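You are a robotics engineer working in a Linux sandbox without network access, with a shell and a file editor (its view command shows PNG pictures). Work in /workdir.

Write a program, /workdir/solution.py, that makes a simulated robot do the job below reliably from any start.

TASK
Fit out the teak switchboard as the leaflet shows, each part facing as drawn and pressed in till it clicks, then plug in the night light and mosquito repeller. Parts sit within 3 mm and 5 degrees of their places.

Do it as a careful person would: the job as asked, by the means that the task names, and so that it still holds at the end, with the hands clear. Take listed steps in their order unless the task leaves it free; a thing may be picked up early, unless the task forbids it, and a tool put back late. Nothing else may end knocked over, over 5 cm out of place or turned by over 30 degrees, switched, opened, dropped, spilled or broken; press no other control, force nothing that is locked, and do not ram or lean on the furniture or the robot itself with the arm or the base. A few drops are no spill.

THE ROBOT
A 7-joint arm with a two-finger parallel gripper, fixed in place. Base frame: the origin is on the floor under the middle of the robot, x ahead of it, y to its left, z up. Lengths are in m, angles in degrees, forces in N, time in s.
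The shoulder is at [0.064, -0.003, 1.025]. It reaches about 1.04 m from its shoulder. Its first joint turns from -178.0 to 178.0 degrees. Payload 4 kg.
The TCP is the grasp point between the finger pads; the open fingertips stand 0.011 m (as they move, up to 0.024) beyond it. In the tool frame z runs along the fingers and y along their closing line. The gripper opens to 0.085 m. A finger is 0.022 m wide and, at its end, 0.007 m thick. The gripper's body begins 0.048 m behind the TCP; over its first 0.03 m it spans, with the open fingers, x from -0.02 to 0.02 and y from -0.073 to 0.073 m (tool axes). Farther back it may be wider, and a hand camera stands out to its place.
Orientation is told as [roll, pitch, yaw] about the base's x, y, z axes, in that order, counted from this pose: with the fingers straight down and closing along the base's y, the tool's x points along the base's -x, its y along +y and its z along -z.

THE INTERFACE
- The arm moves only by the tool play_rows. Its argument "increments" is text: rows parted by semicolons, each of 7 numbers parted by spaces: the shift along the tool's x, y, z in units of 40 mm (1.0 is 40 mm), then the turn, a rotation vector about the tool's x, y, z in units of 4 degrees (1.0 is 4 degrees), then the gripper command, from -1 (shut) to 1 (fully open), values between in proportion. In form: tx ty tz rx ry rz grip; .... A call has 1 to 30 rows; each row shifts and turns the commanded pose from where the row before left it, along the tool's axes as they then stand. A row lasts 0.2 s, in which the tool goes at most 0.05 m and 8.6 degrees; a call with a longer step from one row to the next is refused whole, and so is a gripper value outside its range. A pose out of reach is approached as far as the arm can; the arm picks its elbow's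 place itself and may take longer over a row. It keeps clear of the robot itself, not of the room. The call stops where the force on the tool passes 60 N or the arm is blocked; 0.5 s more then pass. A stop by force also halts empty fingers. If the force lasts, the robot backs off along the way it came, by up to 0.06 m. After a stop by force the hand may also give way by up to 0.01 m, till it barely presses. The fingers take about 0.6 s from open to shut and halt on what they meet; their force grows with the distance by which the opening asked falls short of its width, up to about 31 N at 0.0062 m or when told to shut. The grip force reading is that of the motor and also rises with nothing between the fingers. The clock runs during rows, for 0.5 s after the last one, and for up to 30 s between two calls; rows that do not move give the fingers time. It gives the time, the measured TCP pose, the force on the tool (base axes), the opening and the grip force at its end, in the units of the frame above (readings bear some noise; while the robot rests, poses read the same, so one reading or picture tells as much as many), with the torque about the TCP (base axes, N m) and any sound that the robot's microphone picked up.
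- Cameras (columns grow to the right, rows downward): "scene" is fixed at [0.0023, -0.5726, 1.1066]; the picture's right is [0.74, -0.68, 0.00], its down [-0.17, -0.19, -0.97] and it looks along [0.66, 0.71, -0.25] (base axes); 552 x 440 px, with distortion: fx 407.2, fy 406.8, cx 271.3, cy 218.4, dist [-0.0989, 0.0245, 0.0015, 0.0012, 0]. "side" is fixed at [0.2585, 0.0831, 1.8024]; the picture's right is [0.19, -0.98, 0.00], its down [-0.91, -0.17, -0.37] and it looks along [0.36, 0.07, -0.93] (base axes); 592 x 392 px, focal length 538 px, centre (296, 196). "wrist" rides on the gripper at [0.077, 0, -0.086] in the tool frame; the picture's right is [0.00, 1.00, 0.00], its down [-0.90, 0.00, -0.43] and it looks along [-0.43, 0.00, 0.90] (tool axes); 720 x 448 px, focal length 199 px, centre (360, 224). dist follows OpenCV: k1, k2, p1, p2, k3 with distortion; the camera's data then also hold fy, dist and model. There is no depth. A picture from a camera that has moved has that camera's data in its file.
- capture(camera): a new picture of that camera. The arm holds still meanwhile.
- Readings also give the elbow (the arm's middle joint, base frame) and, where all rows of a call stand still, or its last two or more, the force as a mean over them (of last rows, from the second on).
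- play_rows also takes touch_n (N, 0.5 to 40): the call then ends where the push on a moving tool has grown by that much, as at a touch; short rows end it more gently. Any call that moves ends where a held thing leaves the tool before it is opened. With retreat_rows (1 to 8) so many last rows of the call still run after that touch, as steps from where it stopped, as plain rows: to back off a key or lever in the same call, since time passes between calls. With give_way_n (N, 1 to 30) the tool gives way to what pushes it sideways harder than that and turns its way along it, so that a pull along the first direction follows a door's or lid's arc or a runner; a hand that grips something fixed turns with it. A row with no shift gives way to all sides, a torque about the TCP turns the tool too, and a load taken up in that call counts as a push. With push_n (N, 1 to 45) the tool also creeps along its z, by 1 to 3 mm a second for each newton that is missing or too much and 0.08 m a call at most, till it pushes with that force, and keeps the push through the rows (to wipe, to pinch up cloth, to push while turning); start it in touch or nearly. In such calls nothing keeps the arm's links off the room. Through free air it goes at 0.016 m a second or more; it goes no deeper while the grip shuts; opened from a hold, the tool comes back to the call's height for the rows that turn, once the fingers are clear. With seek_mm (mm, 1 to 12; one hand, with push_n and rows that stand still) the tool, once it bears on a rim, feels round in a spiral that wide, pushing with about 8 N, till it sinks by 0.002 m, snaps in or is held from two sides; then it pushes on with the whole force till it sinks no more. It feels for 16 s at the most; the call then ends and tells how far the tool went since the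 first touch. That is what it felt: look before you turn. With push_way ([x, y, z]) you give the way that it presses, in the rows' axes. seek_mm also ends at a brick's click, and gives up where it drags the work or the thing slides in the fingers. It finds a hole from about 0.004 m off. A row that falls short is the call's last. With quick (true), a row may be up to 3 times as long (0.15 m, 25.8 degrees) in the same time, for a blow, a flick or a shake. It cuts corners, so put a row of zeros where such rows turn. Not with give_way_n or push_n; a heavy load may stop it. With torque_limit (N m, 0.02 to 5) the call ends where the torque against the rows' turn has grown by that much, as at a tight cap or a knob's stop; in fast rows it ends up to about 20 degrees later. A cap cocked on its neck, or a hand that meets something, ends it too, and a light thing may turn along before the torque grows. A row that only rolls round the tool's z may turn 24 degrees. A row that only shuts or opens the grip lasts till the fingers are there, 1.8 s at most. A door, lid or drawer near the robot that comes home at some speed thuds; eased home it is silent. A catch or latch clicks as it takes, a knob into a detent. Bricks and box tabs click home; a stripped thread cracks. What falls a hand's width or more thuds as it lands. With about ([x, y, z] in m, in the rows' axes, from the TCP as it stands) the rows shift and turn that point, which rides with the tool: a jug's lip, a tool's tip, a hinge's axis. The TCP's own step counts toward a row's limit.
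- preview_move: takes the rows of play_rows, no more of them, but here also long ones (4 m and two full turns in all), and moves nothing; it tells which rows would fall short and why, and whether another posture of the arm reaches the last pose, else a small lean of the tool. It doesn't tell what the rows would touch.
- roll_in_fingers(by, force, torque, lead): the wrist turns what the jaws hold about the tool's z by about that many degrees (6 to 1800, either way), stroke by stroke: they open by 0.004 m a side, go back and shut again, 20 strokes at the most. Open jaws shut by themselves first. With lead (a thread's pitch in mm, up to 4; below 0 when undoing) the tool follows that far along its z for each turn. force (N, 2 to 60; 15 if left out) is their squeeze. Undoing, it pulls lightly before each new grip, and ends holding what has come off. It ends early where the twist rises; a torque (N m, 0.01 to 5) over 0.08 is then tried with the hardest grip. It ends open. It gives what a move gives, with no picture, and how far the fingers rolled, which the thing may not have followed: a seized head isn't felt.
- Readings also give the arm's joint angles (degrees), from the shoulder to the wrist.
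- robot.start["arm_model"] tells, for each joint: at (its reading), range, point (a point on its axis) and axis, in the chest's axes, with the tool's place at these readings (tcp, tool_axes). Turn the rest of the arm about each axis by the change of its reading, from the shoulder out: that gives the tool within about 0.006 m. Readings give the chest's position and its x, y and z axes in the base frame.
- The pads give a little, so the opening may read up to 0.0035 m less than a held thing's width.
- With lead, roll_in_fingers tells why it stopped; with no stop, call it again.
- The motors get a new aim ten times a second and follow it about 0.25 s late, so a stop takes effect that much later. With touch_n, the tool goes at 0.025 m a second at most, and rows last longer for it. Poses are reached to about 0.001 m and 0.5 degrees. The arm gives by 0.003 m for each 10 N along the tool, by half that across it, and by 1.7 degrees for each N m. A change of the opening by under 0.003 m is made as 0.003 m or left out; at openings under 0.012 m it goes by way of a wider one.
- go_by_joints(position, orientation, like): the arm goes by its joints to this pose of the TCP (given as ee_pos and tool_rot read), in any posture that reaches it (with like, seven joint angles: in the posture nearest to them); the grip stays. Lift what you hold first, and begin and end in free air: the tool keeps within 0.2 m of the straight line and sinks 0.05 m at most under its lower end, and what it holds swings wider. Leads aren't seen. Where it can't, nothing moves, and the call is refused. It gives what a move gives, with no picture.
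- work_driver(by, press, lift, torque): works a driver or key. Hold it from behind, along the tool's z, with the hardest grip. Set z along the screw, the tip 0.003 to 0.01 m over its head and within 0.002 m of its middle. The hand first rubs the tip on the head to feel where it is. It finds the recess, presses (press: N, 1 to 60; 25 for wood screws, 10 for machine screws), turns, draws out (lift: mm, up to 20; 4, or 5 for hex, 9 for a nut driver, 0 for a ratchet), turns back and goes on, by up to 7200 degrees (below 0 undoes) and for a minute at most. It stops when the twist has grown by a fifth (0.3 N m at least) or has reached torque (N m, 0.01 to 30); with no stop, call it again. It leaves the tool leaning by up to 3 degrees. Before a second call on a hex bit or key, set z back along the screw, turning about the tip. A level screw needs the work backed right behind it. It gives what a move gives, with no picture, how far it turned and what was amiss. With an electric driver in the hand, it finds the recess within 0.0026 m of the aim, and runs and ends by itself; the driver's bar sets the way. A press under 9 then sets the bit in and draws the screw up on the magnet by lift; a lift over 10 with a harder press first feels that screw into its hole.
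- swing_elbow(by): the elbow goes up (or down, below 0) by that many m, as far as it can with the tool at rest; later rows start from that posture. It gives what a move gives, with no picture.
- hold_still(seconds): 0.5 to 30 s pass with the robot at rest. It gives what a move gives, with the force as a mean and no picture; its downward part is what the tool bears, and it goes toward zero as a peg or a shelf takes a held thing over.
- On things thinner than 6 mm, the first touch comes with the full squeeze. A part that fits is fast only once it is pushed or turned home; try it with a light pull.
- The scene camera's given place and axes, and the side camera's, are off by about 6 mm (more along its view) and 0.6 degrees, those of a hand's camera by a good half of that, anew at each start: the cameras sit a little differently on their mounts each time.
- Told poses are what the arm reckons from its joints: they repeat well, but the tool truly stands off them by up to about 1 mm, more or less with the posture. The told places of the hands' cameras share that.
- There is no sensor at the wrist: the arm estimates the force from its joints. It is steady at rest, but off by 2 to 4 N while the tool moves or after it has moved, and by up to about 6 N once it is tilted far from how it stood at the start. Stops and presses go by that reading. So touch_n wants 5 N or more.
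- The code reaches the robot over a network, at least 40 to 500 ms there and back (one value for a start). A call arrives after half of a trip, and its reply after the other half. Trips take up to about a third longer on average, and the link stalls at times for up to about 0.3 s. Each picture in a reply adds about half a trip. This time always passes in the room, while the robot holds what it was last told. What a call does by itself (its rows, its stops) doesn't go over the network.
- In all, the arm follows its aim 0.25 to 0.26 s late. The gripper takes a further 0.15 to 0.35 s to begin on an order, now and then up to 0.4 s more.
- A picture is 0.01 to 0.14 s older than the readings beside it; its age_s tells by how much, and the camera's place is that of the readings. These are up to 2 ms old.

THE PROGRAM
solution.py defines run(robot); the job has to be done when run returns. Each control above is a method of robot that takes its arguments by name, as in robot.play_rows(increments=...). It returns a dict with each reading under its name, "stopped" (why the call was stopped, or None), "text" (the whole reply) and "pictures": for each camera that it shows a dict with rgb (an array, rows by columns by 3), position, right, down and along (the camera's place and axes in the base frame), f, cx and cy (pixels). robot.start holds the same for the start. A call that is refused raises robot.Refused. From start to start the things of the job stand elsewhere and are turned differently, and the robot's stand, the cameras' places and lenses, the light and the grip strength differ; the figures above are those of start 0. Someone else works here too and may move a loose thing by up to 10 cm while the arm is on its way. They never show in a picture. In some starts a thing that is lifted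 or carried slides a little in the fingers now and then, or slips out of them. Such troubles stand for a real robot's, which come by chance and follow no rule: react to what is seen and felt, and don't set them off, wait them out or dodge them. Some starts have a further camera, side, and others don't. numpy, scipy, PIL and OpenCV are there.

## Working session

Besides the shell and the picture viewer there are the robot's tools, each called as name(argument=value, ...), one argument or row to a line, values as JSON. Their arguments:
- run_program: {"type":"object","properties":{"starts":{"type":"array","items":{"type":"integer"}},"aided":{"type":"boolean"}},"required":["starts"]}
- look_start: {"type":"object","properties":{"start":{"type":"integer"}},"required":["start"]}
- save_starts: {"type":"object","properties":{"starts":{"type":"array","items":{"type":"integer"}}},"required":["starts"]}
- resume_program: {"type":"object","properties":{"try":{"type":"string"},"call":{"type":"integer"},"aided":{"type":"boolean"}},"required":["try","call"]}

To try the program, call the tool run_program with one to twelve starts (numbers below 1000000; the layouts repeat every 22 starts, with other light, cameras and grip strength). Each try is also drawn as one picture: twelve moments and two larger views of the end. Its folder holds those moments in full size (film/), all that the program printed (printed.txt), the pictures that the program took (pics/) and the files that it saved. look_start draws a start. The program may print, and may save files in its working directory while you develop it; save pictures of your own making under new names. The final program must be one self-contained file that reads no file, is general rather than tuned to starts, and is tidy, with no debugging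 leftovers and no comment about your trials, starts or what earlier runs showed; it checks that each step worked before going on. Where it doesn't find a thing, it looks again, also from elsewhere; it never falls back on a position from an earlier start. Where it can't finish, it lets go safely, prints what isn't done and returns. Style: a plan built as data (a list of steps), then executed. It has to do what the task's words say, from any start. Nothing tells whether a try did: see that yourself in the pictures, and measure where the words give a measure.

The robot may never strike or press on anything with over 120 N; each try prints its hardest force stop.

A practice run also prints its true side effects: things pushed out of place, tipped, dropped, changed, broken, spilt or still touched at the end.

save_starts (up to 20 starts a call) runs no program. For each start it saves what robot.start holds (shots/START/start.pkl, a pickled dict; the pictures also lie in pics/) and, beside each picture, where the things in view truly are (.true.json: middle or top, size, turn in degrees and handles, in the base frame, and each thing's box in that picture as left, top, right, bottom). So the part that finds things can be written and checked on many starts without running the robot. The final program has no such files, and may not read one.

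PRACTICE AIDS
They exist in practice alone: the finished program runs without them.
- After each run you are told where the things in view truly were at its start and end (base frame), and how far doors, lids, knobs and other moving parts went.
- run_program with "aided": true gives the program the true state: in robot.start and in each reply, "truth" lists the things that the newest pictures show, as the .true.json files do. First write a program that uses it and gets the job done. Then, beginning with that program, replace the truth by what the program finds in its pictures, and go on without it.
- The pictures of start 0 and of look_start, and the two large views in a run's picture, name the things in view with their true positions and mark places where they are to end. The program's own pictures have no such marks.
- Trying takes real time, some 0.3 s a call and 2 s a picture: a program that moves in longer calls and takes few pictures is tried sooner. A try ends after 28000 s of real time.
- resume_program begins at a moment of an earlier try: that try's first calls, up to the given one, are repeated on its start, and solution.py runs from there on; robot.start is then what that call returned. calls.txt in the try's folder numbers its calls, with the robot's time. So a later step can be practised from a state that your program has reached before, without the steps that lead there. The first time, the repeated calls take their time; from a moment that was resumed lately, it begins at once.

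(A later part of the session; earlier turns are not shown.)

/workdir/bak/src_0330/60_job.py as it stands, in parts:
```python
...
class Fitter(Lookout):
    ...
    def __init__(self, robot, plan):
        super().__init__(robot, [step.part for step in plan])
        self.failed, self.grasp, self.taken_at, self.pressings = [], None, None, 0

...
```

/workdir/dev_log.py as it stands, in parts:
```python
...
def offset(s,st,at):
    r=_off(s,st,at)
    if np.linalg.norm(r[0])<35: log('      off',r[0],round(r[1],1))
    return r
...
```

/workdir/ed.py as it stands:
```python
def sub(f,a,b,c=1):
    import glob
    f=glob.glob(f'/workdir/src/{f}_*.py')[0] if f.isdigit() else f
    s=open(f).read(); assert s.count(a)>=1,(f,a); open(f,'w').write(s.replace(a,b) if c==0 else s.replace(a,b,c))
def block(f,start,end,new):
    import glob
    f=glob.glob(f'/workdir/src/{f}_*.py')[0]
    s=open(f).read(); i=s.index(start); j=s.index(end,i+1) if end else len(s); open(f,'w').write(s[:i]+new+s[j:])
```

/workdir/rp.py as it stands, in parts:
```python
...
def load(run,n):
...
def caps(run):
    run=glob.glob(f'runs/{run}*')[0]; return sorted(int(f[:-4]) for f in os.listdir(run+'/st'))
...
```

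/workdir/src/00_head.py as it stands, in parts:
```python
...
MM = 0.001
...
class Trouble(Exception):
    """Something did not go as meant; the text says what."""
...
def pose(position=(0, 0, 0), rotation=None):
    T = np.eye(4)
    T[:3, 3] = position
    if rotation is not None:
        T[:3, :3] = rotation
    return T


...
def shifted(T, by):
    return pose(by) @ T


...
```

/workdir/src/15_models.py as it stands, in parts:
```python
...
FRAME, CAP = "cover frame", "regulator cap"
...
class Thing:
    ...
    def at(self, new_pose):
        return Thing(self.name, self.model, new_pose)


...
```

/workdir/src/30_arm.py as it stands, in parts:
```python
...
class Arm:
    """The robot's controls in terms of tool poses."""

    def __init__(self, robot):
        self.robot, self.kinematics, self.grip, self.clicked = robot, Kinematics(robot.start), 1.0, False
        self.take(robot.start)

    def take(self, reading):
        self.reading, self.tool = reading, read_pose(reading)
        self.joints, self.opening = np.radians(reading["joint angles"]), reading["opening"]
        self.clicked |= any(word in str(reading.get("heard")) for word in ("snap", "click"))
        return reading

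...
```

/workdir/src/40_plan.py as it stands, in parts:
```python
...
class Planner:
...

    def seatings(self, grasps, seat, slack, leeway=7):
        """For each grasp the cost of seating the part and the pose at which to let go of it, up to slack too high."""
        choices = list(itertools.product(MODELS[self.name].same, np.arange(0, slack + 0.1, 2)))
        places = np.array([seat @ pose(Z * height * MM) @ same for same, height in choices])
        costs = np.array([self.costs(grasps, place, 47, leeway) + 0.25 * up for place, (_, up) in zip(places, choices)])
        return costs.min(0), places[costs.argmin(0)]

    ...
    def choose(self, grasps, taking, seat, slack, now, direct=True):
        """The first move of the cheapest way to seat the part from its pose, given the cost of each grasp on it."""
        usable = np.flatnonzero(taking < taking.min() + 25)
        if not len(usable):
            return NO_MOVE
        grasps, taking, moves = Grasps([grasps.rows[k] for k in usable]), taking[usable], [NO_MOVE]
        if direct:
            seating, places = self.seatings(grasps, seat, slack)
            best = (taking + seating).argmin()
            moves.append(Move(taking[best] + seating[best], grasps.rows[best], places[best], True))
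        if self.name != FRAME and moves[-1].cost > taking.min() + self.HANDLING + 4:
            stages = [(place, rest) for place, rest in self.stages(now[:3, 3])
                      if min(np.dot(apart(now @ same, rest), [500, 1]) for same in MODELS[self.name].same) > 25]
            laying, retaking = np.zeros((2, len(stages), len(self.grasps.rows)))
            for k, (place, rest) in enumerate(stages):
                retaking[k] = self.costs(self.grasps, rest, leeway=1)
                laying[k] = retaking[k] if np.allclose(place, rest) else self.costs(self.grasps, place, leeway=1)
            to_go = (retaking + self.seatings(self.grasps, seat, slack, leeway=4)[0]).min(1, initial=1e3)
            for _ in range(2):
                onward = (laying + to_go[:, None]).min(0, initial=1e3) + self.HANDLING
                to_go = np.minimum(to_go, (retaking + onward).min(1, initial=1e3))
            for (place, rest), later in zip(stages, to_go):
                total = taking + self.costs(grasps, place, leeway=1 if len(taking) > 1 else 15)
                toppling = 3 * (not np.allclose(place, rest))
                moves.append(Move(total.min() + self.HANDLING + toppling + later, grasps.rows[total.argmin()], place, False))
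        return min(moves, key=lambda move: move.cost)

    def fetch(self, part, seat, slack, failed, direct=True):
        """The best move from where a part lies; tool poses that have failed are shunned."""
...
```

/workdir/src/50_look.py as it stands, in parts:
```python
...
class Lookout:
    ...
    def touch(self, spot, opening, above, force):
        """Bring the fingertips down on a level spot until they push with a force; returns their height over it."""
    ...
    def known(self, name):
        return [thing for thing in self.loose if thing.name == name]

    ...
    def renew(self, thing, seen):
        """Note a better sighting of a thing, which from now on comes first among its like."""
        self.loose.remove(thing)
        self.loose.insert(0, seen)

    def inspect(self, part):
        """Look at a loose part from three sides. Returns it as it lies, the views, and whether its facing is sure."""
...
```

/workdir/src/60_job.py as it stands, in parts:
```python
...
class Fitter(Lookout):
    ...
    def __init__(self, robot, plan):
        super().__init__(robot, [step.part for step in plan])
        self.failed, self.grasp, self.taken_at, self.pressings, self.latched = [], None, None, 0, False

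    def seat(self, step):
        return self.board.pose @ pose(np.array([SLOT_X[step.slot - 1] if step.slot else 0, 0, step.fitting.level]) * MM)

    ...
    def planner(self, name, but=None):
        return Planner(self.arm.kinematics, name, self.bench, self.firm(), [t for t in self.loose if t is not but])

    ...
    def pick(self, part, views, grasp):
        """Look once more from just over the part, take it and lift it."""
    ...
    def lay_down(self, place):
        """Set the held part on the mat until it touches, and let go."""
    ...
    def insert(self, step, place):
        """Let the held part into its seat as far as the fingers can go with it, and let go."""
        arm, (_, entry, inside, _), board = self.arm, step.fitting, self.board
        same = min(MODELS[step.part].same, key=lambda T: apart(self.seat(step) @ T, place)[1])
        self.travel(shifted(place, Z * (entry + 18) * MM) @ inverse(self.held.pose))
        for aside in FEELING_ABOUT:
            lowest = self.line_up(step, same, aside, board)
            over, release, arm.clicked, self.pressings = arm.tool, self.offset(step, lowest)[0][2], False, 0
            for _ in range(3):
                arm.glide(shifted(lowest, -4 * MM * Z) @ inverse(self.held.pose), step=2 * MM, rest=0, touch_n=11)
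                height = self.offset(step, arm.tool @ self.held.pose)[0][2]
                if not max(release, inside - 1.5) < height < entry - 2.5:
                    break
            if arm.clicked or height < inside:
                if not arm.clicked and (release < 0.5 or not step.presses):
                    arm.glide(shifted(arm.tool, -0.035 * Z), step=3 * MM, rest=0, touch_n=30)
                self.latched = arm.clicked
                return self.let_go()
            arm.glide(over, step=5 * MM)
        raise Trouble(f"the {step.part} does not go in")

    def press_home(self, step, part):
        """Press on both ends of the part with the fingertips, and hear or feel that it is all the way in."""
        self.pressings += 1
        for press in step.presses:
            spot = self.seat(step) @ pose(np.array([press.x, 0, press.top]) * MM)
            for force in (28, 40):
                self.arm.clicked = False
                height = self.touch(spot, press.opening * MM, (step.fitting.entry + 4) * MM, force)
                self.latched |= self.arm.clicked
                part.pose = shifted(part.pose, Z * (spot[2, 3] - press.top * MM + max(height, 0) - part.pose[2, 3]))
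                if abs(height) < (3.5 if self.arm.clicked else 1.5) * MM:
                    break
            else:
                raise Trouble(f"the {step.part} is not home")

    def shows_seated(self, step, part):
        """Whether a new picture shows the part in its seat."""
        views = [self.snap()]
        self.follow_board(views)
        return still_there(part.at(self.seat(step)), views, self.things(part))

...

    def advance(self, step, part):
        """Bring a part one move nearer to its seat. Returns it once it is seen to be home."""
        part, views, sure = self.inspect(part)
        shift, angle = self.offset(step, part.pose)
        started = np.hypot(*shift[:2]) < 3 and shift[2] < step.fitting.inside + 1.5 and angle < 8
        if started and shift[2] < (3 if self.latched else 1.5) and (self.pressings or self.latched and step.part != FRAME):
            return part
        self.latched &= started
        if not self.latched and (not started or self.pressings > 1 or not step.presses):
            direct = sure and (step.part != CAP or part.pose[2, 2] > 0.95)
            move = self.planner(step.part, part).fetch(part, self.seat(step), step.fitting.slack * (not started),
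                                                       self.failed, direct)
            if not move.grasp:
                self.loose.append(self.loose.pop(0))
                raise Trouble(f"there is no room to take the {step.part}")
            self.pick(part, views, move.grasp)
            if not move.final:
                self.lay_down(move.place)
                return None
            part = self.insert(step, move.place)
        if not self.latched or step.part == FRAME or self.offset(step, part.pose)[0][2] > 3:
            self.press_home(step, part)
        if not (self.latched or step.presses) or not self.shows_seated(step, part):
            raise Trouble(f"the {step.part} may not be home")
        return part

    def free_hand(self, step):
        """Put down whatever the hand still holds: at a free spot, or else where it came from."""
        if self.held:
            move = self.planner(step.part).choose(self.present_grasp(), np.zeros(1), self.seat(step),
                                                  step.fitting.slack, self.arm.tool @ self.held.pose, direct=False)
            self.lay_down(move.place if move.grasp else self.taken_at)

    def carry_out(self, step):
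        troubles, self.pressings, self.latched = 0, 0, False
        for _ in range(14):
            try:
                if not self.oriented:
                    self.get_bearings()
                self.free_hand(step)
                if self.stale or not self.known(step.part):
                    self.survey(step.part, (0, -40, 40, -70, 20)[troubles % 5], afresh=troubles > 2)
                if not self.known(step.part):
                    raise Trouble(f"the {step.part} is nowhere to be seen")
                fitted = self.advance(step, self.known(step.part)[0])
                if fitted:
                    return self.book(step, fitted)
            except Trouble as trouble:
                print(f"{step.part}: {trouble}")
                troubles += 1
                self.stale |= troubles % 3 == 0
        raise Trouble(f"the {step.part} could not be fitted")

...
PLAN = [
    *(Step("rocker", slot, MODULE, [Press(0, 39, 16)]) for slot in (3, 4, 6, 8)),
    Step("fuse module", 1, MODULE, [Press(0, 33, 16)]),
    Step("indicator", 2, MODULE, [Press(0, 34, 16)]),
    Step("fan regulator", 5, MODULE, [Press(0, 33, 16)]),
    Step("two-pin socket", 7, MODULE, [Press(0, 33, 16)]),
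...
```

```bash
cd /workdir && cat src/50_look.py && cat dev_log.py dev_res.py dev_x.py ed.py b.sh rp.py ana.py
```

```text
# ---------------------------------------------------------------- going about and looking

# Places for the camera over the mat (x, y, z in mm), each with the hand's heading and lean.
CALIBRATION = ((0, 0, 150, 90, 22), (20, 0, 150, 0, 0), (60, 0, 100, 0, -25), (-20, 0, 150, 180, 0), (-60, 0, 100, 180, -25))
SURVEY = (*((x, 70, 195, 90, 25) for x in (360, 120, -120, -360)), *((x, 0, 180, 90, 12) for x in (-360, -180, 180, 360)),
          (520, -100, 180, 90, 12), *((x, -160, 180, 90, 12) for x in (360, 180, 0, -180, -360)))
ON_THE_MAT = spread((4, 4, 0.15), (0.05, 0.05, 2))


def facing_away(at):
    """A level pose, turned round if need be so that its y points away from the robot."""
    return at @ pose(rotation=turn(Z, 180 * (at[:3, 1] @ at[:3, 3] < 0)))


class Lookout:
    """What is known of the table, and the ways to go about over it and to learn more."""

    def __init__(self, robot, wanted):
        self.arm, self.wanted = Arm(robot), list(wanted)
        self.camera = Camera(robot.start["pictures"]["wrist"], self.arm.tool)
        self.board, self.bench, self.loose, self.held = None, None, [], None
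        self.oriented = self.stale = False

    def firm(self):
        return [self.board, *fixtures(self.bench)] if self.board else []

    def things(self, but=None):
        return [thing for thing in self.firm() + self.loose if thing is not but]

    def room(self):
        """Boxes round the hand and what it holds; the pose of a held thing is kept in the tool's axes."""
        room = hand_room(self.arm.opening, self.arm.opening)
        if self.held:
            points = apply(self.held.pose, self.held.model.points)
            room = np.vstack([room, [[(points.min(0) + points.max(0)) / 2, np.ptp(points, axis=0) / 2]]])
        return room

    def travel(self, goal):
        """Go up no more than needed, across as the joints like it, and down to the goal."""
        arm, kinematics, obstacles, room = self.arm, self.arm.kinematics, Obstacles(self.things()), self.room()
        for height in min(arm.tool[2, 3], goal[2, 3]) + np.arange(0, 0.35, 0.015):
            start, end = kinematics.raised(arm.tool, height), kinematics.raised(goal, height)
            first, last = kinematics.polish(arm.joints, start), kinematics.solve(end, arm.joints)
            if first is not None and last is not None:
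                count = 2 + int(max(abs(last - first) * [22, 20, 12, 14, 10, 12, 7.5]))
                path = np.array([kinematics.forward(joints)[0] for joints in np.linspace(first, last, count)])
                flips = first[5] * last[5] < 0
                if obstacles.gaps(path, room, far=0.06).min() > (0.05 if flips else 0.012):
                    break
        else:
            raise Trouble("there is no free way for the hand")
        if apart(arm.tool, start)[0] > 2 * MM:
            arm.must(arm.glide(start, rest=0))
        arm.must(arm.swing(end, last) if flips else arm.glide(*path[1:-1], end, step=0.04))
        if apart(arm.tool, end)[1] > 3:
            arm.must(arm.glide(kinematics.raised(arm.tool, height + 0.05)))
            arm.must(arm.swing(kinematics.raised(goal, height + 0.05), last))
        if flips or apart(arm.tool, goal)[0] > 2 * MM:
            arm.must(arm.glide(goal, step=0.02))
        arm.expect_at(goal, 0.015, 6)

    def snap(self):
        picture = self.arm.robot.capture(camera="wrist")["pictures"]["wrist"]
        return View(self.camera, picture, self.arm.tool, self.arm.opening)

    def snap_from(self, x, y, z, heading, lean):
        """A picture from a place over the mat (mm), in a list; the list is empty if the arm does not get there."""
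        for more in (0, 10, 20):
            tool = pose(rotation=aim(heading, lean + more))
            tool = self.bench @ shifted(tool, np.array([x, y, z]) * MM - apply(tool, self.camera.place[:3, 3]))
            clear = Obstacles(self.things()).gaps(tool[None], self.room())[0] > 8 * MM
            if clear and np.isfinite(self.arm.kinematics.strain(tool[None])[0]):
                with suppress(Trouble):
                    self.travel(tool)
                    return [self.snap()]
        return []

    def snap_of(self, point, heading, rise):
        """A close picture of a point from about this heading and rise (degrees), with little turning of the wrist."""
        tools, costs = [], []
        for R in (aim(h, lean) for h in range(0, 360, 30) for lean in range(-30, 50, 15)):
            turning = apart(pose(rotation=R), pose(rotation=self.arm.tool[:3, :3]))[1]
            for aside, higher in itertools.product(range(-150, 181, 30), (0, 12, 24, 36)):
                way = turn(Z, heading + aside) @ turn(Y, -rise - higher) @ X
                x, y, z = -way @ R
                if -0.06 * z < -x < 0.45 * z and abs(y) < 0.55 * z:
                    for distance in (0.115, 0.13, 0.15, 0.18, 0.22):
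                        tools.append(pose(point + distance * way - R @ self.camera.place[:3, 3], R))
                        costs.append(distance / 0.025 + turning / 70 + abs(aside) / 30 + higher / 10)
        tools = np.array(tools)
        clear = Obstacles(self.things()).gaps(tools, self.room(), far=0.025) > 0.02
        costs = np.where(clear, costs + self.arm.kinematics.strain(tools), np.inf)
        if costs.min() == np.inf:
            raise Trouble("there is no room to take a close look")
        self.travel(tools[costs.argmin()])
        return self.snap()

    def find_case(self):
        """Look down on the room from several places until the case shows."""
        self.board = None
        for heading, reach in itertools.product((10, 45, -25, 80, -60), (0.56, 0.46)):
            self.travel(pose(turn(Z, heading) @ [reach, 0, 1.06], aim(heading, 25)))
            views = [self.snap()]
            case = find_long(Thing("board", CASE, np.eye(4)), views, [],
                             sweep(CASE, views, np.arange(0.66, 0.92, 0.02), 6 * MM), spread(30, (0.3, 0.3, 10)))
            if case:
                self.bench = facing_away(level(case.pose, case.pose[2, 3]))
                self.board = case.at(self.bench)
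                return
        raise Trouble("the switchboard is nowhere to be seen")

    def get_bearings(self):
        """Find the case, learn the camera's error from it and from a touch on its rim, and find all the parts."""
        self.find_case()
        views = sum((self.snap_from(*place) for place in CALIBRATION), [])
        self.camera.balance(views, self.firm())
        guesses = [self.bench @ pose(Z * up, turn(Z, way)) for way in (0, 180) for up in (0, 0.012, -0.012)]
        self.learn(views, max((calibrate(self.board.at(at), views) for at in guesses), key=lambda found: found[2]))
        height = self.touch(self.bench @ pose([0, -32 * MM, 0]), 0, 0.03, 6)
        if abs(height) > 0.024:
            raise Trouble("the case is not where it was seen")
        height += self.bench[2, 3]
        views += self.tour()
        self.camera.doubt = 1.2
        self.learn(views, calibrate(self.board, views, height))
        bench = Thing("bench", BENCH, self.bench)
        self.bench = level(fit(bench, views, [self.board], ON_THE_MAT).pose, height)
        self.take_stock(views)
        self.oriented = True

    def learn(self, views, calibration):
        case, error, share = calibration
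        if share < 0.7:
            raise Trouble("the pictures of the case disagree")
        self.board, self.bench, self.camera.error = case, facing_away(case.pose), error
        for view in views:
            view.correct(self.camera)

    def touch(self, spot, opening, above, force):
        """Bring the fingertips down on a level spot until they push with a force; returns their height over it."""
        tools = np.array([spot @ pose(Z * fingertip(opening), aim(heading)) for heading in (0, 180)])
        tool = min(tools, key=lambda T: apart(T, self.arm.tool)[1])
        self.travel(shifted(tool, Z * (above + 4 * MM)))
        self.arm.open_to(opening)
        self.arm.settle(shifted(tool, Z * (above - 4 * MM)))
        self.arm.glide(shifted(tool, -Z * (above + force / 1200)), step=3 * MM, rest=0, touch_n=force)
        height = self.arm.tool[2, 3] - tool[2, 3]
        self.arm.glide(shifted(self.arm.tool, Z * 0.025), rest=0)
        return height

    def tour(self, shift=0):
        self.arm.open_to(0.085)
        return sum((self.snap_from(x + shift, y + shift / 2, *rest) for x, y, *rest in SURVEY), [])

    def take_stock(self, views):
        """Strike out the loose parts that are gone from their places, and search the views for those missing."""
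        for thing in list(self.loose):
            if thing.name == FRAME or not still_there(thing, views, self.things(thing)):
                self.loose.remove(thing)
        if FRAME in self.wanted:
            self.loose += self.find_frame(views)
        missing = Counter(name for name in self.wanted if name != FRAME) - Counter(t.name for t in self.loose)
        self.loose += find_parts(missing.elements(), views, self.things(), self.bench)
        self.stale = False

    def find_frame(self, views):
        frame, tops = Thing(FRAME, MODELS[FRAME], np.eye(4)), self.bench[2, 3] + np.array([MAT_Z + 20, MAT_Z + 12, 20]) * MM
        found = find_long(frame, views, self.things(), sweep(frame.model, views, tops, 3 * MM), spread((10, 10, 4), (0.5, 3, 4)))
        return [found] if found else []

    def follow_board(self, views):
        """Keep up with the board, which is loose on the mat; tell whether it shows about where it was."""
        others = self.things(self.board)
        board = fit(self.board, views, others, ON_THE_MAT, reaches=(5, 3, 2, 2))
        found = outline_share(board, views, others, 100) > 0.5
        if found:
            self.board = board.at(level(board.pose, self.bench[2, 3]))
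        return found

    def known(self, name):
        return [thing for thing in self.loose if thing.name == name]

    def survey(self, name, shift, afresh):
        """Look over the whole table again, and closer at spots of its colour while the named part is missing.
        If afresh, nothing that was thought to lie beside the board is trusted."""
        views = self.tour(shift)
        if not self.follow_board(views):
            heading = heading_of(self.board.pose[:3, 0])
            rough = sweep(self.board.model, views, [self.board.pose[2, 3]], 4 * MM, (heading - 45, heading + 45))
            board = find_long(self.board, views, fixtures(self.bench), rough, spread((15, 15, 0.15), (0.05, 0.05, 6)))
            if not board:
                raise Trouble("the switchboard is out of sight")
            self.board = board.at(level(board.pose, self.bench[2, 3]))
        if afresh:
            back = inverse(self.board.pose)
            self.loose = [thing for thing in self.loose if np.all(abs(apply(back, thing.middle))[:2] < CASE.high[:2])]
        self.take_stock(views)
        if not self.known(name):
            colour = MODELS[name].solids[0].colour
            for point in spots({colour: 3}, views, self.things(), self.bench)[colour]:
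                x, y, _ = apply(inverse(self.bench), point) / MM
                views += sum((self.snap_from(x, y, 150, heading, 15) for heading in (30, 90, 150)), [])
            self.take_stock(views)

    def miss(self, thing):
        """Strike out a thing that is not at its place; it may be anywhere now."""
        self.loose.remove(thing)
        self.stale = True
        return Trouble(f"the {thing.name} is not where it was")

    def renew(self, thing, seen):
        """Note a better sighting of a thing, which from now on comes first among its like."""
        self.loose.remove(thing)
        self.loose.insert(0, seen)

    def inspect(self, part):
        """Look at a loose part from three sides. Returns it as it lies, the views, and whether its facing is sure."""
        self.arm.open_to(0.085)
        others = self.things(part)
        if part.name == FRAME:
            views = [self.snap_of(apply(part.pose, [x, 0, 0]), heading_of(part.middle) + 180, 75) for x in (-0.135, 0.135)]
            guesses = [part.pose @ pose(X * along) for along in (0, -0.007, 0.007)]
            found, lead = find_long(part, views, others, guesses, spread(6, (0.5, 3, 4))), np.inf
        else:
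            heading = heading_of(part.pose[:3, 2 if abs(part.pose[2, 2]) < 0.8 else 1])
            views = [self.snap_of(part.middle, heading + by, rise) for by, rise in ((0, 42), (90, 60), (180, 42))]
            found, lead = identify(part, views, others)
        if not found:
            raise self.miss(part)
        self.renew(part, found)
        self.check_neighbours(found.middle, views)
        return found, views, lead > 1e-5

    def check_neighbours(self, point, views):
        """Make sure of the things near a point: one that has gone may be in the way."""
        for thing in self.loose:
            near = thing.name != FRAME and np.linalg.norm(thing.middle - point) < 0.15
            if near and not still_there(thing, views, self.things(thing)):
                raise self.miss(thing)

# ---- DEV ONLY
import pickle,time,os,traceback,functools
np.set_printoptions(suppress=True,linewidth=200,precision=1)
LOG=open('log.txt','w'); ST=dict(n=0,t=0,truth=[],t0=time.time(),views=[],pics=0)
def log(*a): print(f"{ST['n']:4d} {ST['t']:5.0f}",*a,file=LOG,flush=True)
def tw(T): return (to_twist(T)*[1e3,1e3,1e3,57.3,57.3,57.3]).round(1)
KEY={'rocker':'rocker','fuse module':'fuse module','indicator':'indicator','fan regulator':'fan','two-pin socket':'two-pin','three-pin socket':'three-pin','cover frame':'cover','regulator cap':'regulator cap','fuse carrier':'porcelain','night light':'night','mosquito repeller':'mosq','board':'teak'}
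def err(th):
    c=[t for t in ST['truth'] if t['name'].startswith(KEY[th.name])]
    if not c: return ''
    m=th.middle if th.name!='board' else apply(th.pose,CASE.middle)
    t=min(c,key=lambda t:np.linalg.norm(t['centre']-m))
    return f"ERR {((m-t['centre'])*1e3).round(1)} tilt {np.degrees(np.arccos(np.clip(th.pose[2,2],-1,1))):.1f}/{t['tilt']} yaw {heading_of(th.pose[:3,0]):.1f}/{t['yaw']}"
class Spy:
    def __init__(s,r): s.r,s.start,s.Refused=r,r.start,r.Refused
    def __getattr__(s,name):
        f=getattr(s.r,name)
        def g(**k):
            ST['n']+=1
            try: r=f(**k)
            except s.Refused as e: log('REFUSED',name,e); raise
            ST['t']=r.get('time_s',ST['t'])
            if name=='capture': ST['truth']=r.get('truth',[]); ST['pics']+=1
            if r.get('heard'): log('  heard',r['heard'])
            if r.get('stopped') and 'as much as was asked' not in r['stopped']: log('  STOP',name,r['stopped'][:150],r.get('contact_force'))
            if name=='go_by_joints': log('  swing',np.round(k['like']),np.round(r['joint angles']))
            return r
        return g
def hook(cls,name,after):
    f=getattr(cls,name)
    def g(self,*a,**k):
        r=f(self,*a,**k); after(self,r,*a,**k); return r
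    setattr(cls,name,g)
def tilt(T): return round(np.degrees(np.arccos(np.clip(-T[2,2],-1,1))))
hook(Lookout,'get_bearings',lambda s,r:log('bearings',tw(s.camera.error),s.board.pose[:3,3]*1e3,err(s.board),'bench',tw(inverse(s.board.pose)@s.bench),len(s.loose)))
hook(Lookout,'learn',lambda s,r,v,c:log('learn',tw(c[1]),round(c[2],2)))
hook(Lookout,'survey',lambda s,r,*a,**k:log('survey',k,len(s.loose),len(s.wanted)))
hook(Lookout,'inspect',lambda s,r,p:log('inspect',p.name,(apply(inverse(s.bench),r[0].middle)*1e3).round(),'moved',np.round(np.multiply(apart(p.pose,r[0].pose),[1e3,1]),1),err(r[0]),r[2]))
hook(Lookout,'touch',lambda s,r,*a:log('touch',round(r*1e3,1)))
hook(Lookout,'follow_board',lambda s,r,v:log('    board',r,tw(inverse(s.bench)@s.board.pose)[[0,1,5]]))
hook(Planner,'fetch',lambda s,m,p,seat,*a:m.grasp and log('plan',round(m.cost,1),'w',round(m.grasp[1]*1e3),'c',round(m.grasp[3],1),'y',m.grasp[0][:3,1],tilt(p.pose@m.grasp[0]),'>',tilt(m.place@m.grasp[0]),'final' if m.final else 'stage',(apply(inverse(seat if m.final else s.bench),m.place[:3,3])*1e3).round(),'ptilt',180-tilt(m.place)))
hook(Fitter,'pick',lambda s,r,p,v,g:log('picked',round(s.arm.opening*1e3,1),'refit',tw(inverse(p.pose)@s.taken_at),'short',(s.held.pose-inverse(g[0]))[:3,3]*1e3))
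hook(Fitter,'let_go',lambda s,r:log('let go',tw(inverse(s.board.pose)@r.pose),s.arm.clicked))
hook(Fitter,'book',lambda s,r,st,p:log('FITTED',st.part,err(p.at(s.seat(st))),'real',round(time.time()-ST['t0']),'cpu',round(time.process_time()),'pics',ST['pics']))
_fh=fit_held
def fit_held(g,view,b):
    r,sh=_fh(g,view,b); c=inverse(view.tool); part=g[0]
    t=[t for t in ST['truth'] if t['name'].startswith(KEY[r.name])]; t=t and min(t,key=lambda t:np.linalg.norm(t['centre']-r.middle))
    log('    held d',(apply(c,r.middle)-apply(c,part.middle))*1e3,tw(c@r.pose@inverse(part.pose)@view.tool)[3:],'true d',t and (apply(c,t['centre'])-apply(c,part.middle))*1e3,'sh',round(sh,2),err(r)); return r,sh
_id=identify
def identify(part,views,others):
    r=_id(part,views,others); log('    lead',round(r[1]*1e5,1),'share',r[0] and round(outline_share(r[0],views,others),2)); return r
_off=Fitter.offset
def offset(s,st,at):
    r=_off(s,st,at)
    if np.linalg.norm(r[0])<35: log('      off',r[0],round(r[1],1))
    return r
Fitter.offset=offset
_init=Trouble.__init__
def tinit(s,*a): log('TROUBLE',*a); _init(s,*a)
Trouble.__init__=tinit
def dump(s,name):
    d={k:v for k,v in s.__dict__.items() if k not in('arm','camera')}
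    def plain(t): return t and (t.name,t.pose)
    d.update(board=plain(s.board),loose=[plain(t) for t in s.loose],held=plain(s.held))
    d['truth']=ST['truth']; d['tool']=s.arm.tool
    pickle.dump((d,s.camera.error,ST.get('mat'),s.camera.place,s.arm.kinematics.__dict__,s.arm.grip,s.arm.opening),open(name,'wb'))
_ct=colour_table
def colour_table(m,*a): ST['mat']=m; return _ct(m,*a)
_snap=Lookout.snap
def snap(s):
    os.makedirs('st',exist_ok=True); v=_snap(s); dump(s,f"st/{ST['n']:04d}.pkl"); return v
Lookout.snap=snap
_run=run
def run(robot):
    try: _run(Spy(robot))
    except Exception: log(traceback.format_exc()); raise
    finally: log('END real',round(time.time()-ST['t0']),'cpu',round(time.process_time()),'pics',ST['pics'])

def restore(robot,path):
    d,error,mat,place,kin,grip,opening=pickle.load(open(path,'rb'))
    L=Fitter.__new__(Fitter); L.latched=False; L.__dict__.update(d); cam=Camera.__new__(Camera); cam.error,cam.place,cam.doubt,cam.table=error,place,1.2,colour_table(mat); L.camera=cam
    mk=lambda t:t and Thing(t[0],MODELS[t[0]],t[1])
    L.loose=[mk(t) for t in d['loose']]; L.held=mk(d['held']); sol=list(CASE.solids)
    for st in PLAN[:len(PLAN)-len(d['wanted'])]: sol+=[s.moved(np.array([SLOT_X[st.slot-1] if st.slot else 0,0,st.fitting.level])*MM) for s in MODELS[st.part].solids]
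    L.board=Thing('board',Model(sol),d['board'][1])
    a=L.arm=Arm.__new__(Arm); a.robot=Spy(robot); a.kinematics=Kinematics.__new__(Kinematics); a.kinematics.__dict__.update(kin); a.grip=grip; a.clicked=False
    a.take(robot.hold_still(seconds=0.5)); return L
def run(robot):
    import glob
    n=int(open('/workdir/res.txt').read().split()[1]); r=open('/workdir/res.txt').read().split()[0]
    L=restore(robot,f'/workdir/runs/{r}/st/{n:04d}.pkl'); L.stale=False; L.oriented=True
    try:
        for st in PLAN[len(PLAN)-len(L.wanted):]: L.carry_out(st)
    except Trouble as t: print('stopped',t)
    except Exception: log(traceback.format_exc())
    L.stand_clear(); log('END')
def sub(f,a,b,c=1):
    import glob
    f=glob.glob(f'/workdir/src/{f}_*.py')[0] if f.isdigit() else f
    s=open(f).read(); assert s.count(a)>=1,(f,a); open(f,'w').write(s.replace(a,b) if c==0 else s.replace(a,b,c))
def block(f,start,end,new):
    import glob
    f=glob.glob(f'/workdir/src/{f}_*.py')[0]
    s=open(f).read(); i=s.index(start); j=s.index(end,i+1) if end else len(s); open(f,'w').write(s[:i]+new+s[j:])
#!/bin/bash
cd /workdir; cat src/[0-9]*.py > solution.py; for f in "$@"; do cat $f >> solution.py; done; python3 -c "import solution" && rm -f log.txt
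"replay helper: state + view at a capture call"
from lib import *
from PIL import Image
_tables={}
def load(run,n):
    run=glob.glob(f'runs/{run}*')[0] if not os.path.isdir(f'runs/{run}') else f'runs/{run}'
    d,error,mat,place,kin,grip,opening=pickle.load(open(f'{run}/st/{n:04d}.pkl','rb'))
    L=Fitter.__new__(Fitter); L.__dict__.update(d); cam=copy(CAM0); cam.error,cam.place,cam.doubt=error,place,1.2
    key=tuple(mat)
    if key not in _tables: _tables[key]=colour_table(mat)
    cam.table=_tables[key]; L.camera=cam
    mk=lambda t:t and Thing(t[0],MODELS[t[0]],t[1])
    L.loose=[mk(t) for t in d['loose']]; L.held=mk(d['held'])
    if d['board']:
        sol=list(CASE.solids)
        for st in PLAN[:len(PLAN)-len(d['wanted'])]: sol+=[s.moved(np.array([SLOT_X[st.slot-1] if st.slot else 0,0,st.fitting.level])*MM) for s in MODELS[st.part].solids]
        L.board=Thing('board',Model(sol),d['board'][1])
    L.arm=Arm.__new__(Arm); L.arm.kinematics=Kinematics.__new__(Kinematics); L.arm.kinematics.__dict__.update(kin); L.arm.opening=opening
    f=sorted(glob.glob(f'{run}/pics/*_wrist.png'),key=lambda f:int(os.path.basename(f).split('_')[0]))[caps(run[5:]).index(n)-len(caps(run[5:]))]; p=json.load(open(f[:-3]+'json')); p['rgb']=np.array(Image.open(f).convert('RGB'))
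    v=View(cam,p,d.get('tool',told_pose(p)@inverse(place)),opening); L.arm.tool=v.tool
    return L,v
def caps(run):
    run=glob.glob(f'runs/{run}*')[0]; return sorted(int(f[:-4]) for f in os.listdir(run+'/st'))
def survey_of(run):
    c=caps(run); n=[int(l[:4]) for l in open(glob.glob(f'runs/{run}*')[0]+'/log.txt') if 'bearings' in l][0]
    L,_=load(run,c[c.index(n)+1]); T={}; S=[]
    for m in c[1:c.index(n)+1]:
        l,v=load(run,m); v.correct(L.camera); S.append(v)
        for t in l.truth:
            if t['name'] in NAME: T[t['name'],tuple(np.round(t['centre'],2))]=t
    return L,S,list(T.values())
import re,sys,numpy as np,collections
np.set_printoptions(suppress=True,precision=1,linewidth=200)
for run in sys.argv[1:]:
    print('==',run); name=''; D=[]; out=''
    for l in open(f'runs/{run}/log.txt'):
        w=l[11:].strip(); arr=[np.array(x.split(),float) for x in re.findall(r'\[([-\d. e]+)\]',w)]
        if w.startswith('inspect'): name=w[8:w.index('[')-1]
        if w.startswith('held') and len(arr)>2: D.append((arr[0],arr[1],arr[2],float(re.search(r'sh ([-\d.]+)',w)[1])))
        if w.startswith('plan'): out+=' |'+re.sub(r'.*\] (\d+) > (\d+) (\w)\w+.*',r'\1>\2\3',w)
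        if w.startswith('let go') and D:
            d,r,t,s=D[-1]; out+=f' n{len(D)} d{d[[0,2]]}r{r[1]:.0f} e{(d-t)[[0,2]]} s{s}'; D=[]
            if out.split('|')[-1].split()[0][-1]=='f': out+=f' y{arr[0][1]} z{arr[0][2]}'
        if w.startswith('touch'): out+=' t'+w.split()[1]
        if w.startswith('heard'): out+=' '+w.split()[1].upper()
        if w.startswith(('TROUBLE','REFUSED','STOP')): out+=' !'+w[:50]+'!'
        if w.startswith('survey'): out+=' SURVEY'
        if w.startswith(('FITTED','END','bearings')): print(l[:4],name[:7],out[:420],w if not w.startswith('FIT') else ''); out=''
```

```bash
cd /workdir && export OMP_NUM_THREADS=1 OPENBLAS_NUM_THREADS=1; grep -h heard runs/02[2-7]*/log.txt | cut -c12- | sort | uniq -c | sort -rn | head; for r in runs/025_* runs/027_*; do python3 ana.py $(basename $r) | grep -E "cover f" | cut -c1-260; done; python3 ana.py 027_start172 | cut -c1-220
```

```text
    336   heard snap
      1   heard pop
 588 cover f  |0>0f SNAP n2 d[ 0.4 -0.9]r-0 e[ 0.9 -0.5] s0.74 y0.1 z-0.5 t1.1 t0.9 t1.2 
 567 cover f  |1>0f n2 d[ 0.4 -1.5]r-1 e[ 0.5 -0.5] s0.75 y0.5 z1.3 SNAP t-0.8 t1.2 t1.1 
 608 cover f  |0>0f n4 d[0.5 3.3]r3 e[0.3 0.5] s0.6 y0.1 z1.0 SNAP t0.5 t1.2 t0.3 
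 489 cover f  |0>0f n3 d[ 0.6 -1.4]r-1 e[0.6 0.5] s0.73 y0.1 z1.2 SNAP t0.4 POP !STOP play_rows stopped in row 1: the held thing le! t1.1 SNAP t1.1 
 522 cover f  |1>0f n4 d[ 0.2 -1. ]r0 e[-0.3  0.6] s0.65 y0.0 z1.3 SNAP t0.8 t0.8 t0.8 
 524 cover f  |1>0f SNAP n2 d[ 0.  -0.3]r-0 e[0.1 1.2] s0.79 y-0.2 z-0.7 t1.2 t1.3 t1.3 
 485 cover f  |1>0f SNAP n4 d[-0.1  0. ]r1 e[0.  1.3] s0.65 y-0.1 z-4.6 t1.1 t0.9 t0.9 
 527 cover f  |0>0f n4 d[ 0.1 -0.7]r-0 e[-0.2 -0.4] s0.76 y0.3 z0.8 SNAP t1.0 t1.0 t-0.2 
 559 cover f  |1>0f SNAP n2 d[-0.1  0.2]r0 e[0.3 0.6] s0.67 y0.1 z-4.0 t0.4 t0.7 t-0.9 
 488 cover f  |2>0f SNAP n2 d[0.3 1.1]r-2 e[-1.1  0.4] s0.67 y0.1 z-2.4 t1.3 t1.4 t1.3 
 545 cover f  |1>0f SNAP n4 d[ 0.  -0.7]r-1 e[-0.6  1.4] s0.65 y0.2 z-1.7 t0.7 t0.3 t1.0 
 524 cover f  |0>0f SNAP n3 d[0.2 1.5]r2 e[0.  0.7] s0.77 y0.0 z-0.8 t0.4 t0.6 t0.8 
 569 cover f  |0>0f !STOP play_rows stopped in row 8: the held thing le! !TROUBLE the cover frame slipped out of the fingers! SURVEY |1>0f n4 d[0.4 5.7]r4 e[ 0.3 -0.2] s0.73 y0.7 z4.0 SNAP t0.5 t1.3 t0.7 
 605 cover f  |0>0f SNAP n4 d[0. 4.]r4 e[-0.6  0.4] s0.71 y-0.1 z-4.5 t1.1 t-0.6 t0.5 
 518 cover f  |1>0f n3 d[-0.2 -1. ]r-0 e[0.3 1.3] s0.67 y-0.2 z1.2 SNAP t1.2 t1.2 t1.1 
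 541 cover f  |0>0f n4 d[-0.1 -0.6]r-0 e[-0.1  0.7] s0.82 y0.1 z-2.1 t1.4 t2.2 SNAP t0.6 t0.5 
== 027_start172
  50   t0.2 bearings [ 3.  -0.  -0.1 -0.1  0.1 -0.5] [617.1  40.  790.3]  bench [-0.3 -0.1  0.2  0.   0.  -0. ] 14
 117 rocker  |1>4s n1 d[-0.4  0.9]r8 e[-0.9  1.5] s0.91 |60>30f n2 d[0.4 0.3]r-1 e[-0.2 -0.1] s0.99 y-0.1 z6.9 SNAP t0.8 
 190 rocker  |8>6s n1 d[0. 0.]r0 e[-0.6  1. ] s0.88 |49>40f n4 d[2.7 3.6]r2 e[-0.4  0.8] s0.86 y-0.2 z6.4 SNAP t1.1 
 255 rocker  |2>4s n1 d[-0. 16.]r12 e[-0.1  0.8] s0.93 |51>40f n2 d[-0.2 -0.1]r-0 e[-0.3  0.3] s1.01 y-0.5 z7.9 SNAP t1.0 
 313 rocker  |29>60s n1 d[-0.4 -0.1]r0 e[-0.1  0.3] s1.01 |1>0f SNAP n3 d[-0.8  4.5]r-1 e[-0.8  1.5] s0.94 y0.1 z-1.0 
 374 fuse mo  |6>4s n1 d[-0.2 -0. ]r0 e[-1.1  0.9] s0.93 |54>30f n3 d[0.  0.1]r0 e[-0.6  0.1] s1.02 y0.0 z5.5 SNAP t0.5 
 433 indicat  |44>40s n1 d[-1.   3.8]r-1 e[-0.8  2.1] s0.92 |1>0f SNAP n4 d[-1.6  4.4]r-1 e[-1.2  2.5] s0.92 y-0.1 z-2.2 
 464 fan reg  |0>0f SNAP n3 d[0.1 0.1]r0 e[-0.1  0.2] s1.02 y-0.1 z0.2 
 524 two-pin  |60>30s n1 d[2.2 5.1]r1 e[-0.8  1.7] s0.97 |1>0f SNAP n4 d[-0.3 -0.1]r-0 e[-0.3  0.4] s1.05 y0.0 z0.0 
 557 three-p  |1>0f SNAP n3 d[1.1 0.9]r-1 e[ 0.3 -1.3] s1.02 y-0.1 z1.9 
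 605 cover f  |0>0f SNAP n4 d[0. 4.]r4 e[-0.6  0.4] s0.71 y-0.1 z-4.5 t1.1 t-0.6 t0.5 
 636 regulat  |1>0f SNAP n3 d[-0.2  1. ]r0 e[-0.1  1.8] s0.89 y0.1 z11.3 
 698 fuse ca  |53>50f n10 d[ 0.1 -0. ]r-0 e[0.6 0.4] s0.94 y0.5 z22.5 SNAP t0.1 
 730 night l  |1>0f SNAP n4 d[0.5 0.5]r0 e[ 0.7 -0.7] s0.85 y0.0 z17.3 
 761 mosquit  |50>40f SNAP n3 d[0.  0.1]r0 e[0.3 0.1] s1.02 y-0.1 z16.3 
 763 mosquit  END real 1823 cpu 321 pics 176
```

```bash
cd /workdir && export OMP_NUM_THREADS=1 OPENBLAS_NUM_THREADS=1; cp -r src bak/src_0930; cat > /tmp/e.py <<'EOF'
from ed import *
sub('30','''        self.clicked |= any(word in str(reading.get("heard")) for word in ("snap", "click"))
''','''        heard = str(reading.get("heard"))
        self.clicked = (self.clicked or "snap" in heard or "click" in heard) and "pop" not in heard
''')
sub('30','''    """The robot's controls in terms of tool poses."""''','''    """The robot's controls in terms of tool poses. It notes the click of a latch, and a latch that pops open."""''')
sub('40','''    def seatings(self''','''    def may_seat_from(self, at):
        """The cap's pointer shows well enough only while it stands upright."""
        return self.name != CAP or at[2, 2] > 0.95

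    def seatings(self''')
sub('40','''        if direct:
''','''        if direct and self.may_seat_from(now):
''')
sub('40','''.min(1, initial=1e3)
            for _ in range(2):''','''.min(1, initial=1e3)
            to_go = np.where([self.may_seat_from(rest) for _, rest in stages], to_go, 1e3)
            for _ in range(2):''')
sub('60','''self.failed, self.grasp, self.taken_at, self.pressings, self.latched = [], None, None, 0, False''','''self.failed, self.grasp, self.taken_at, self.pressings = [], None, None, 0''')
sub('60','''                self.latched = arm.clicked
''','')
block('60','    def press_home','    def shows_seated','''    def press_home(self, step, part):
        """Press on the part with the fingertips until it clicks, harder if need be, and feel that it is all the way in."""
        self.pressings += 1
        for force, press in itertools.product((28, 40), step.presses):
            spot = self.seat(step) @ pose(np.array([press.x, 0, press.top]) * MM)
            height = self.touch(spot, press.opening * MM, (step.fitting.entry + 4) * MM, force)
            part.pose = shifted(part.pose, Z * (spot[2, 3] - press.top * MM + max(height, 0) - part.pose[2, 3]))
            if self.arm.clicked:
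                break
        if abs(height) > (3.5 if self.arm.clicked else 1.5) * MM:
            raise Trouble(f"the {step.part} is not home")

''')
block('60','    def advance','    def free_hand','''    def advance(self, step, part):
        """Bring a part one move nearer to its seat. Returns it once it is seen to be home."""
        arm, (part, views, sure) = self.arm, self.inspect(part)
        shift, angle = self.offset(step, part.pose)
        started = np.hypot(*shift[:2]) < 3 and shift[2] < step.fitting.inside + 1.5 and angle < 8
        if started and shift[2] < (3 if arm.clicked else 1.5) and (self.pressings or arm.clicked):
            return part
        arm.clicked &= started
        if not arm.clicked and (not started or self.pressings > 1 or not step.presses):
            move = self.planner(step.part, part).fetch(part, self.seat(step), step.fitting.slack * (not started),
                                                       self.failed, sure)
            if not move.grasp:
                self.loose.append(self.loose.pop(0))
                raise Trouble(f"there is no room to take the {step.part}")
            self.pick(part, views, move.grasp)
            if not move.final:
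                self.lay_down(move.place)
                return None
            part = self.insert(step, move.place)
        if step.presses and (not arm.clicked or self.offset(step, part.pose)[0][2] > 3):
            self.press_home(step, part)
        if not (arm.clicked or step.presses) or not self.shows_seated(step, part):
            raise Trouble(f"the {step.part} may not be home")
        return part

''')
sub('60','troubles, self.pressings, self.latched = 0, 0, False','troubles, self.pressings, self.arm.clicked = 0, 0, False')
EOF
python3 /tmp/e.py; ./b.sh dev_log.py; grep -n "FITTED" runs/027_start161/log.txt | tail -3; sed -n '/FITTED cover/,$p' runs/027_start161/log.txt | grep -E "inspect|plan" | head -12; ls runs/027_start161/st | awk '$1>"0520"' | head -5
```

```text
172: 437   994 FITTED two-pin socket ERR [ 0.6  0.4 -0.3] tilt 0.0/0 yaw -89.9/-90.0 real 1081 cpu 179 pics 98
187: 475  1077 FITTED three-pin socket ERR [ 0.8  0.4 -0.3] tilt 0.0/0 yaw -90.0/-90.0 real 1154 cpu 188 pics 105
205: 524  1172 FITTED cover frame ERR [ 0.6  0.6 -0.3] tilt 0.0/0 yaw -89.9/90.0 real 1222 cpu 194 pics 112
 533  1189 inspect regulator cap [  46. -211.  -43.] moved [ 18.1 177.6] ERR [ 0.8  0.6 -0.6] tilt 91.9/90 yaw 166.8/76.0 True
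 533  1189 plan 25.9 w 26 c 2.0 y [ 0. -1.  0.] 2 > 0 stage [  12. -115.  -31.] ptilt 90
 551  1235 inspect regulator cap [  21. -120.  -31.] moved [0.7 1.7] ERR [-0.   0.3 -0.6] tilt 91.0/90 yaw -121.1/149.0 True
 551  1235 plan 25.9 w 26 c 2.0 y [ 0. -1.  0.] 1 > 0 stage [  28. -116.  -31.] ptilt 90
 570  1285 inspect regulator cap [  21. -121.  -31.] moved [1.4 4.7] ERR [ 0.3 -0.2 -0.6] tilt 94.3/90 yaw 118.5/30.0 True
 570  1285 plan 25.9 w 26 c 2.0 y [ 0. -1.  0.] 4 > 0 stage [  12. -115.  -31.] ptilt 90
 590  1336 inspect regulator cap [  21. -121.  -31.] moved [1.2 2. ] ERR [ 0.3  0.8 -0.4] tilt 91.9/90 yaw -119.9/151.0 True
 590  1336 plan 25.9 w 26 c 2.0 y [ 0. -1.  0.] 2 > 0 stage [  28. -116.  -31.] ptilt 90
 610  1391 inspect regulator cap [  20. -120.  -31.] moved [0.4 1.1] ERR [ 0.7 -0.3 -0.6] tilt 89.2/90 yaw -59.6/30.0 True
 610  1391 plan 25.9 w 26 c 2.0 y [ 0. -1.  0.] 1 > 0 stage [  12. -115.  -31.] ptilt 90
 629  1440 inspect regulator cap [  19. -121.  -31.] moved [1. 1.] ERR [ 0.2  0.5 -0.5] tilt 90.6/90 yaw -120.9/149.0 True
 629  1440 plan 25.9 w 26 c 2.0 y [ 0. -1.  0.] 1 > 0 stage [  28. -116.  -31.] ptilt 90
0524.pkl
0529.pkl
0531.pkl
0533.pkl
0535.pkl
```

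```bash
cd /workdir && export OMP_NUM_THREADS=1 OPENBLAS_NUM_THREADS=1; ./b.sh; cat lib.py | head -20; cat > t70.py <<'EOF'
from rp import *
import time
def tilt(T): return round(np.degrees(np.arccos(np.clip(-T[2,2],-1,1))))
for n in (535,553,572):
    L,v=load('027_start161',min(c for c in caps('027_start161') if c>=n))
    st=[s for s in PLAN if s.part==CAP][0]; part=L.known(CAP)[0]
    for it in range(4):
        t=time.time()
        m=L.planner(CAP,part).fetch(part,L.seat(st),st.fitting.slack,[],True)
        print(n,it,round(m.cost,1),'w',round(m.grasp[1]*1e3),round(m.grasp[3],1),tilt(part.pose@m.grasp[0]),'>',tilt(m.place@m.grasp[0]),m.final,'ptilt',180-tilt(m.place),round(time.time()-t,1))
        if m.final: break
        L.renew(part,part.at(m.place)); part=L.loose[0]
EOF
python3 t70.py
```

```text
import glob,pickle,time,sys,json
import dv
for f in sorted(glob.glob('/workdir/src/[0-9]*.py')): exec(compile(open(f).read(),f,'exec'))
np.set_printoptions(suppress=True,linewidth=170)
NAME={'rocker module':'rocker','fuse module':'fuse module','indicator module':'indicator','fan regulator module':'fan regulator','two-pin module':'two-pin socket','three-pin module':'three-pin socket','cover frame':'cover frame','porcelain fuse carrier':'fuse carrier','regulator cap':'regulator cap','night light':'night light','mosquito repeller':'mosquito repeller'}
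MOUNT=pose([0.077,0,-0.086],np.c_[[0,1,0],[-0.9021,0,-0.4314],[-0.4314,0,0.9021]])
_s=pickle.load(open('/workdir/shots/0/start.pkl','rb')); CAM0=Camera(_s['pictures']['wrist'],read_pose(_s))
def views_of(run):
    S=dv.load(run); V={}
    for n,(p,r) in S.items():
        if 'dist' in p: continue
        V[n]=View(CAM0,p,told_pose(p)@inverse(CAM0.place),r.get('opening',0.085))
    return V,dv.truths(S)
import os
def setup(run):
    V,T=views_of(run); fr=[t for t in T if t['name']=='cover frame'][0]
    B=pose(fr['centre'],turn(Z,fr['yaw']))@pose([0,0.13,0.03]); case=Thing('case',CASE,B)
    cv=[v for n,v in V.items() if n.startswith('case') or n.startswith('sv')]
    cam=copy(CAM0); cam.balance(cv,[case,Thing('bench',BENCH,B)])
    for v in cv: v.correct(cam)
535 0 29.8 w 26 3.4 32 > 60 False ptilt 0 7.0
535 1 5.9 w 26 2.8 0 > 0 True ptilt 0 0.6
553 0 26.7 w 26 3.4 31 > 60 False ptilt 0 6.3
553 1 5.9 w 26 2.8 0 > 0 True ptilt 0 0.5
572 0 27.2 w 26 4.0 34 > 60 False ptilt 0 6.5
572 1 5.9 w 26 2.8 0 > 0 True ptilt 0 0.6
```

```bash
cd /workdir && export OMP_NUM_THREADS=1 OPENBLAS_NUM_THREADS=1; sed -i 's/L.latched=False; //' dev_res.py; ./b.sh dev_log.py; cp -r src bak/src_0940; df -h /workdir | tail -1; du -sh runs
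```

```text
/dev/vda        252G  5.4G   76G   7% /
3.8G	runs
```

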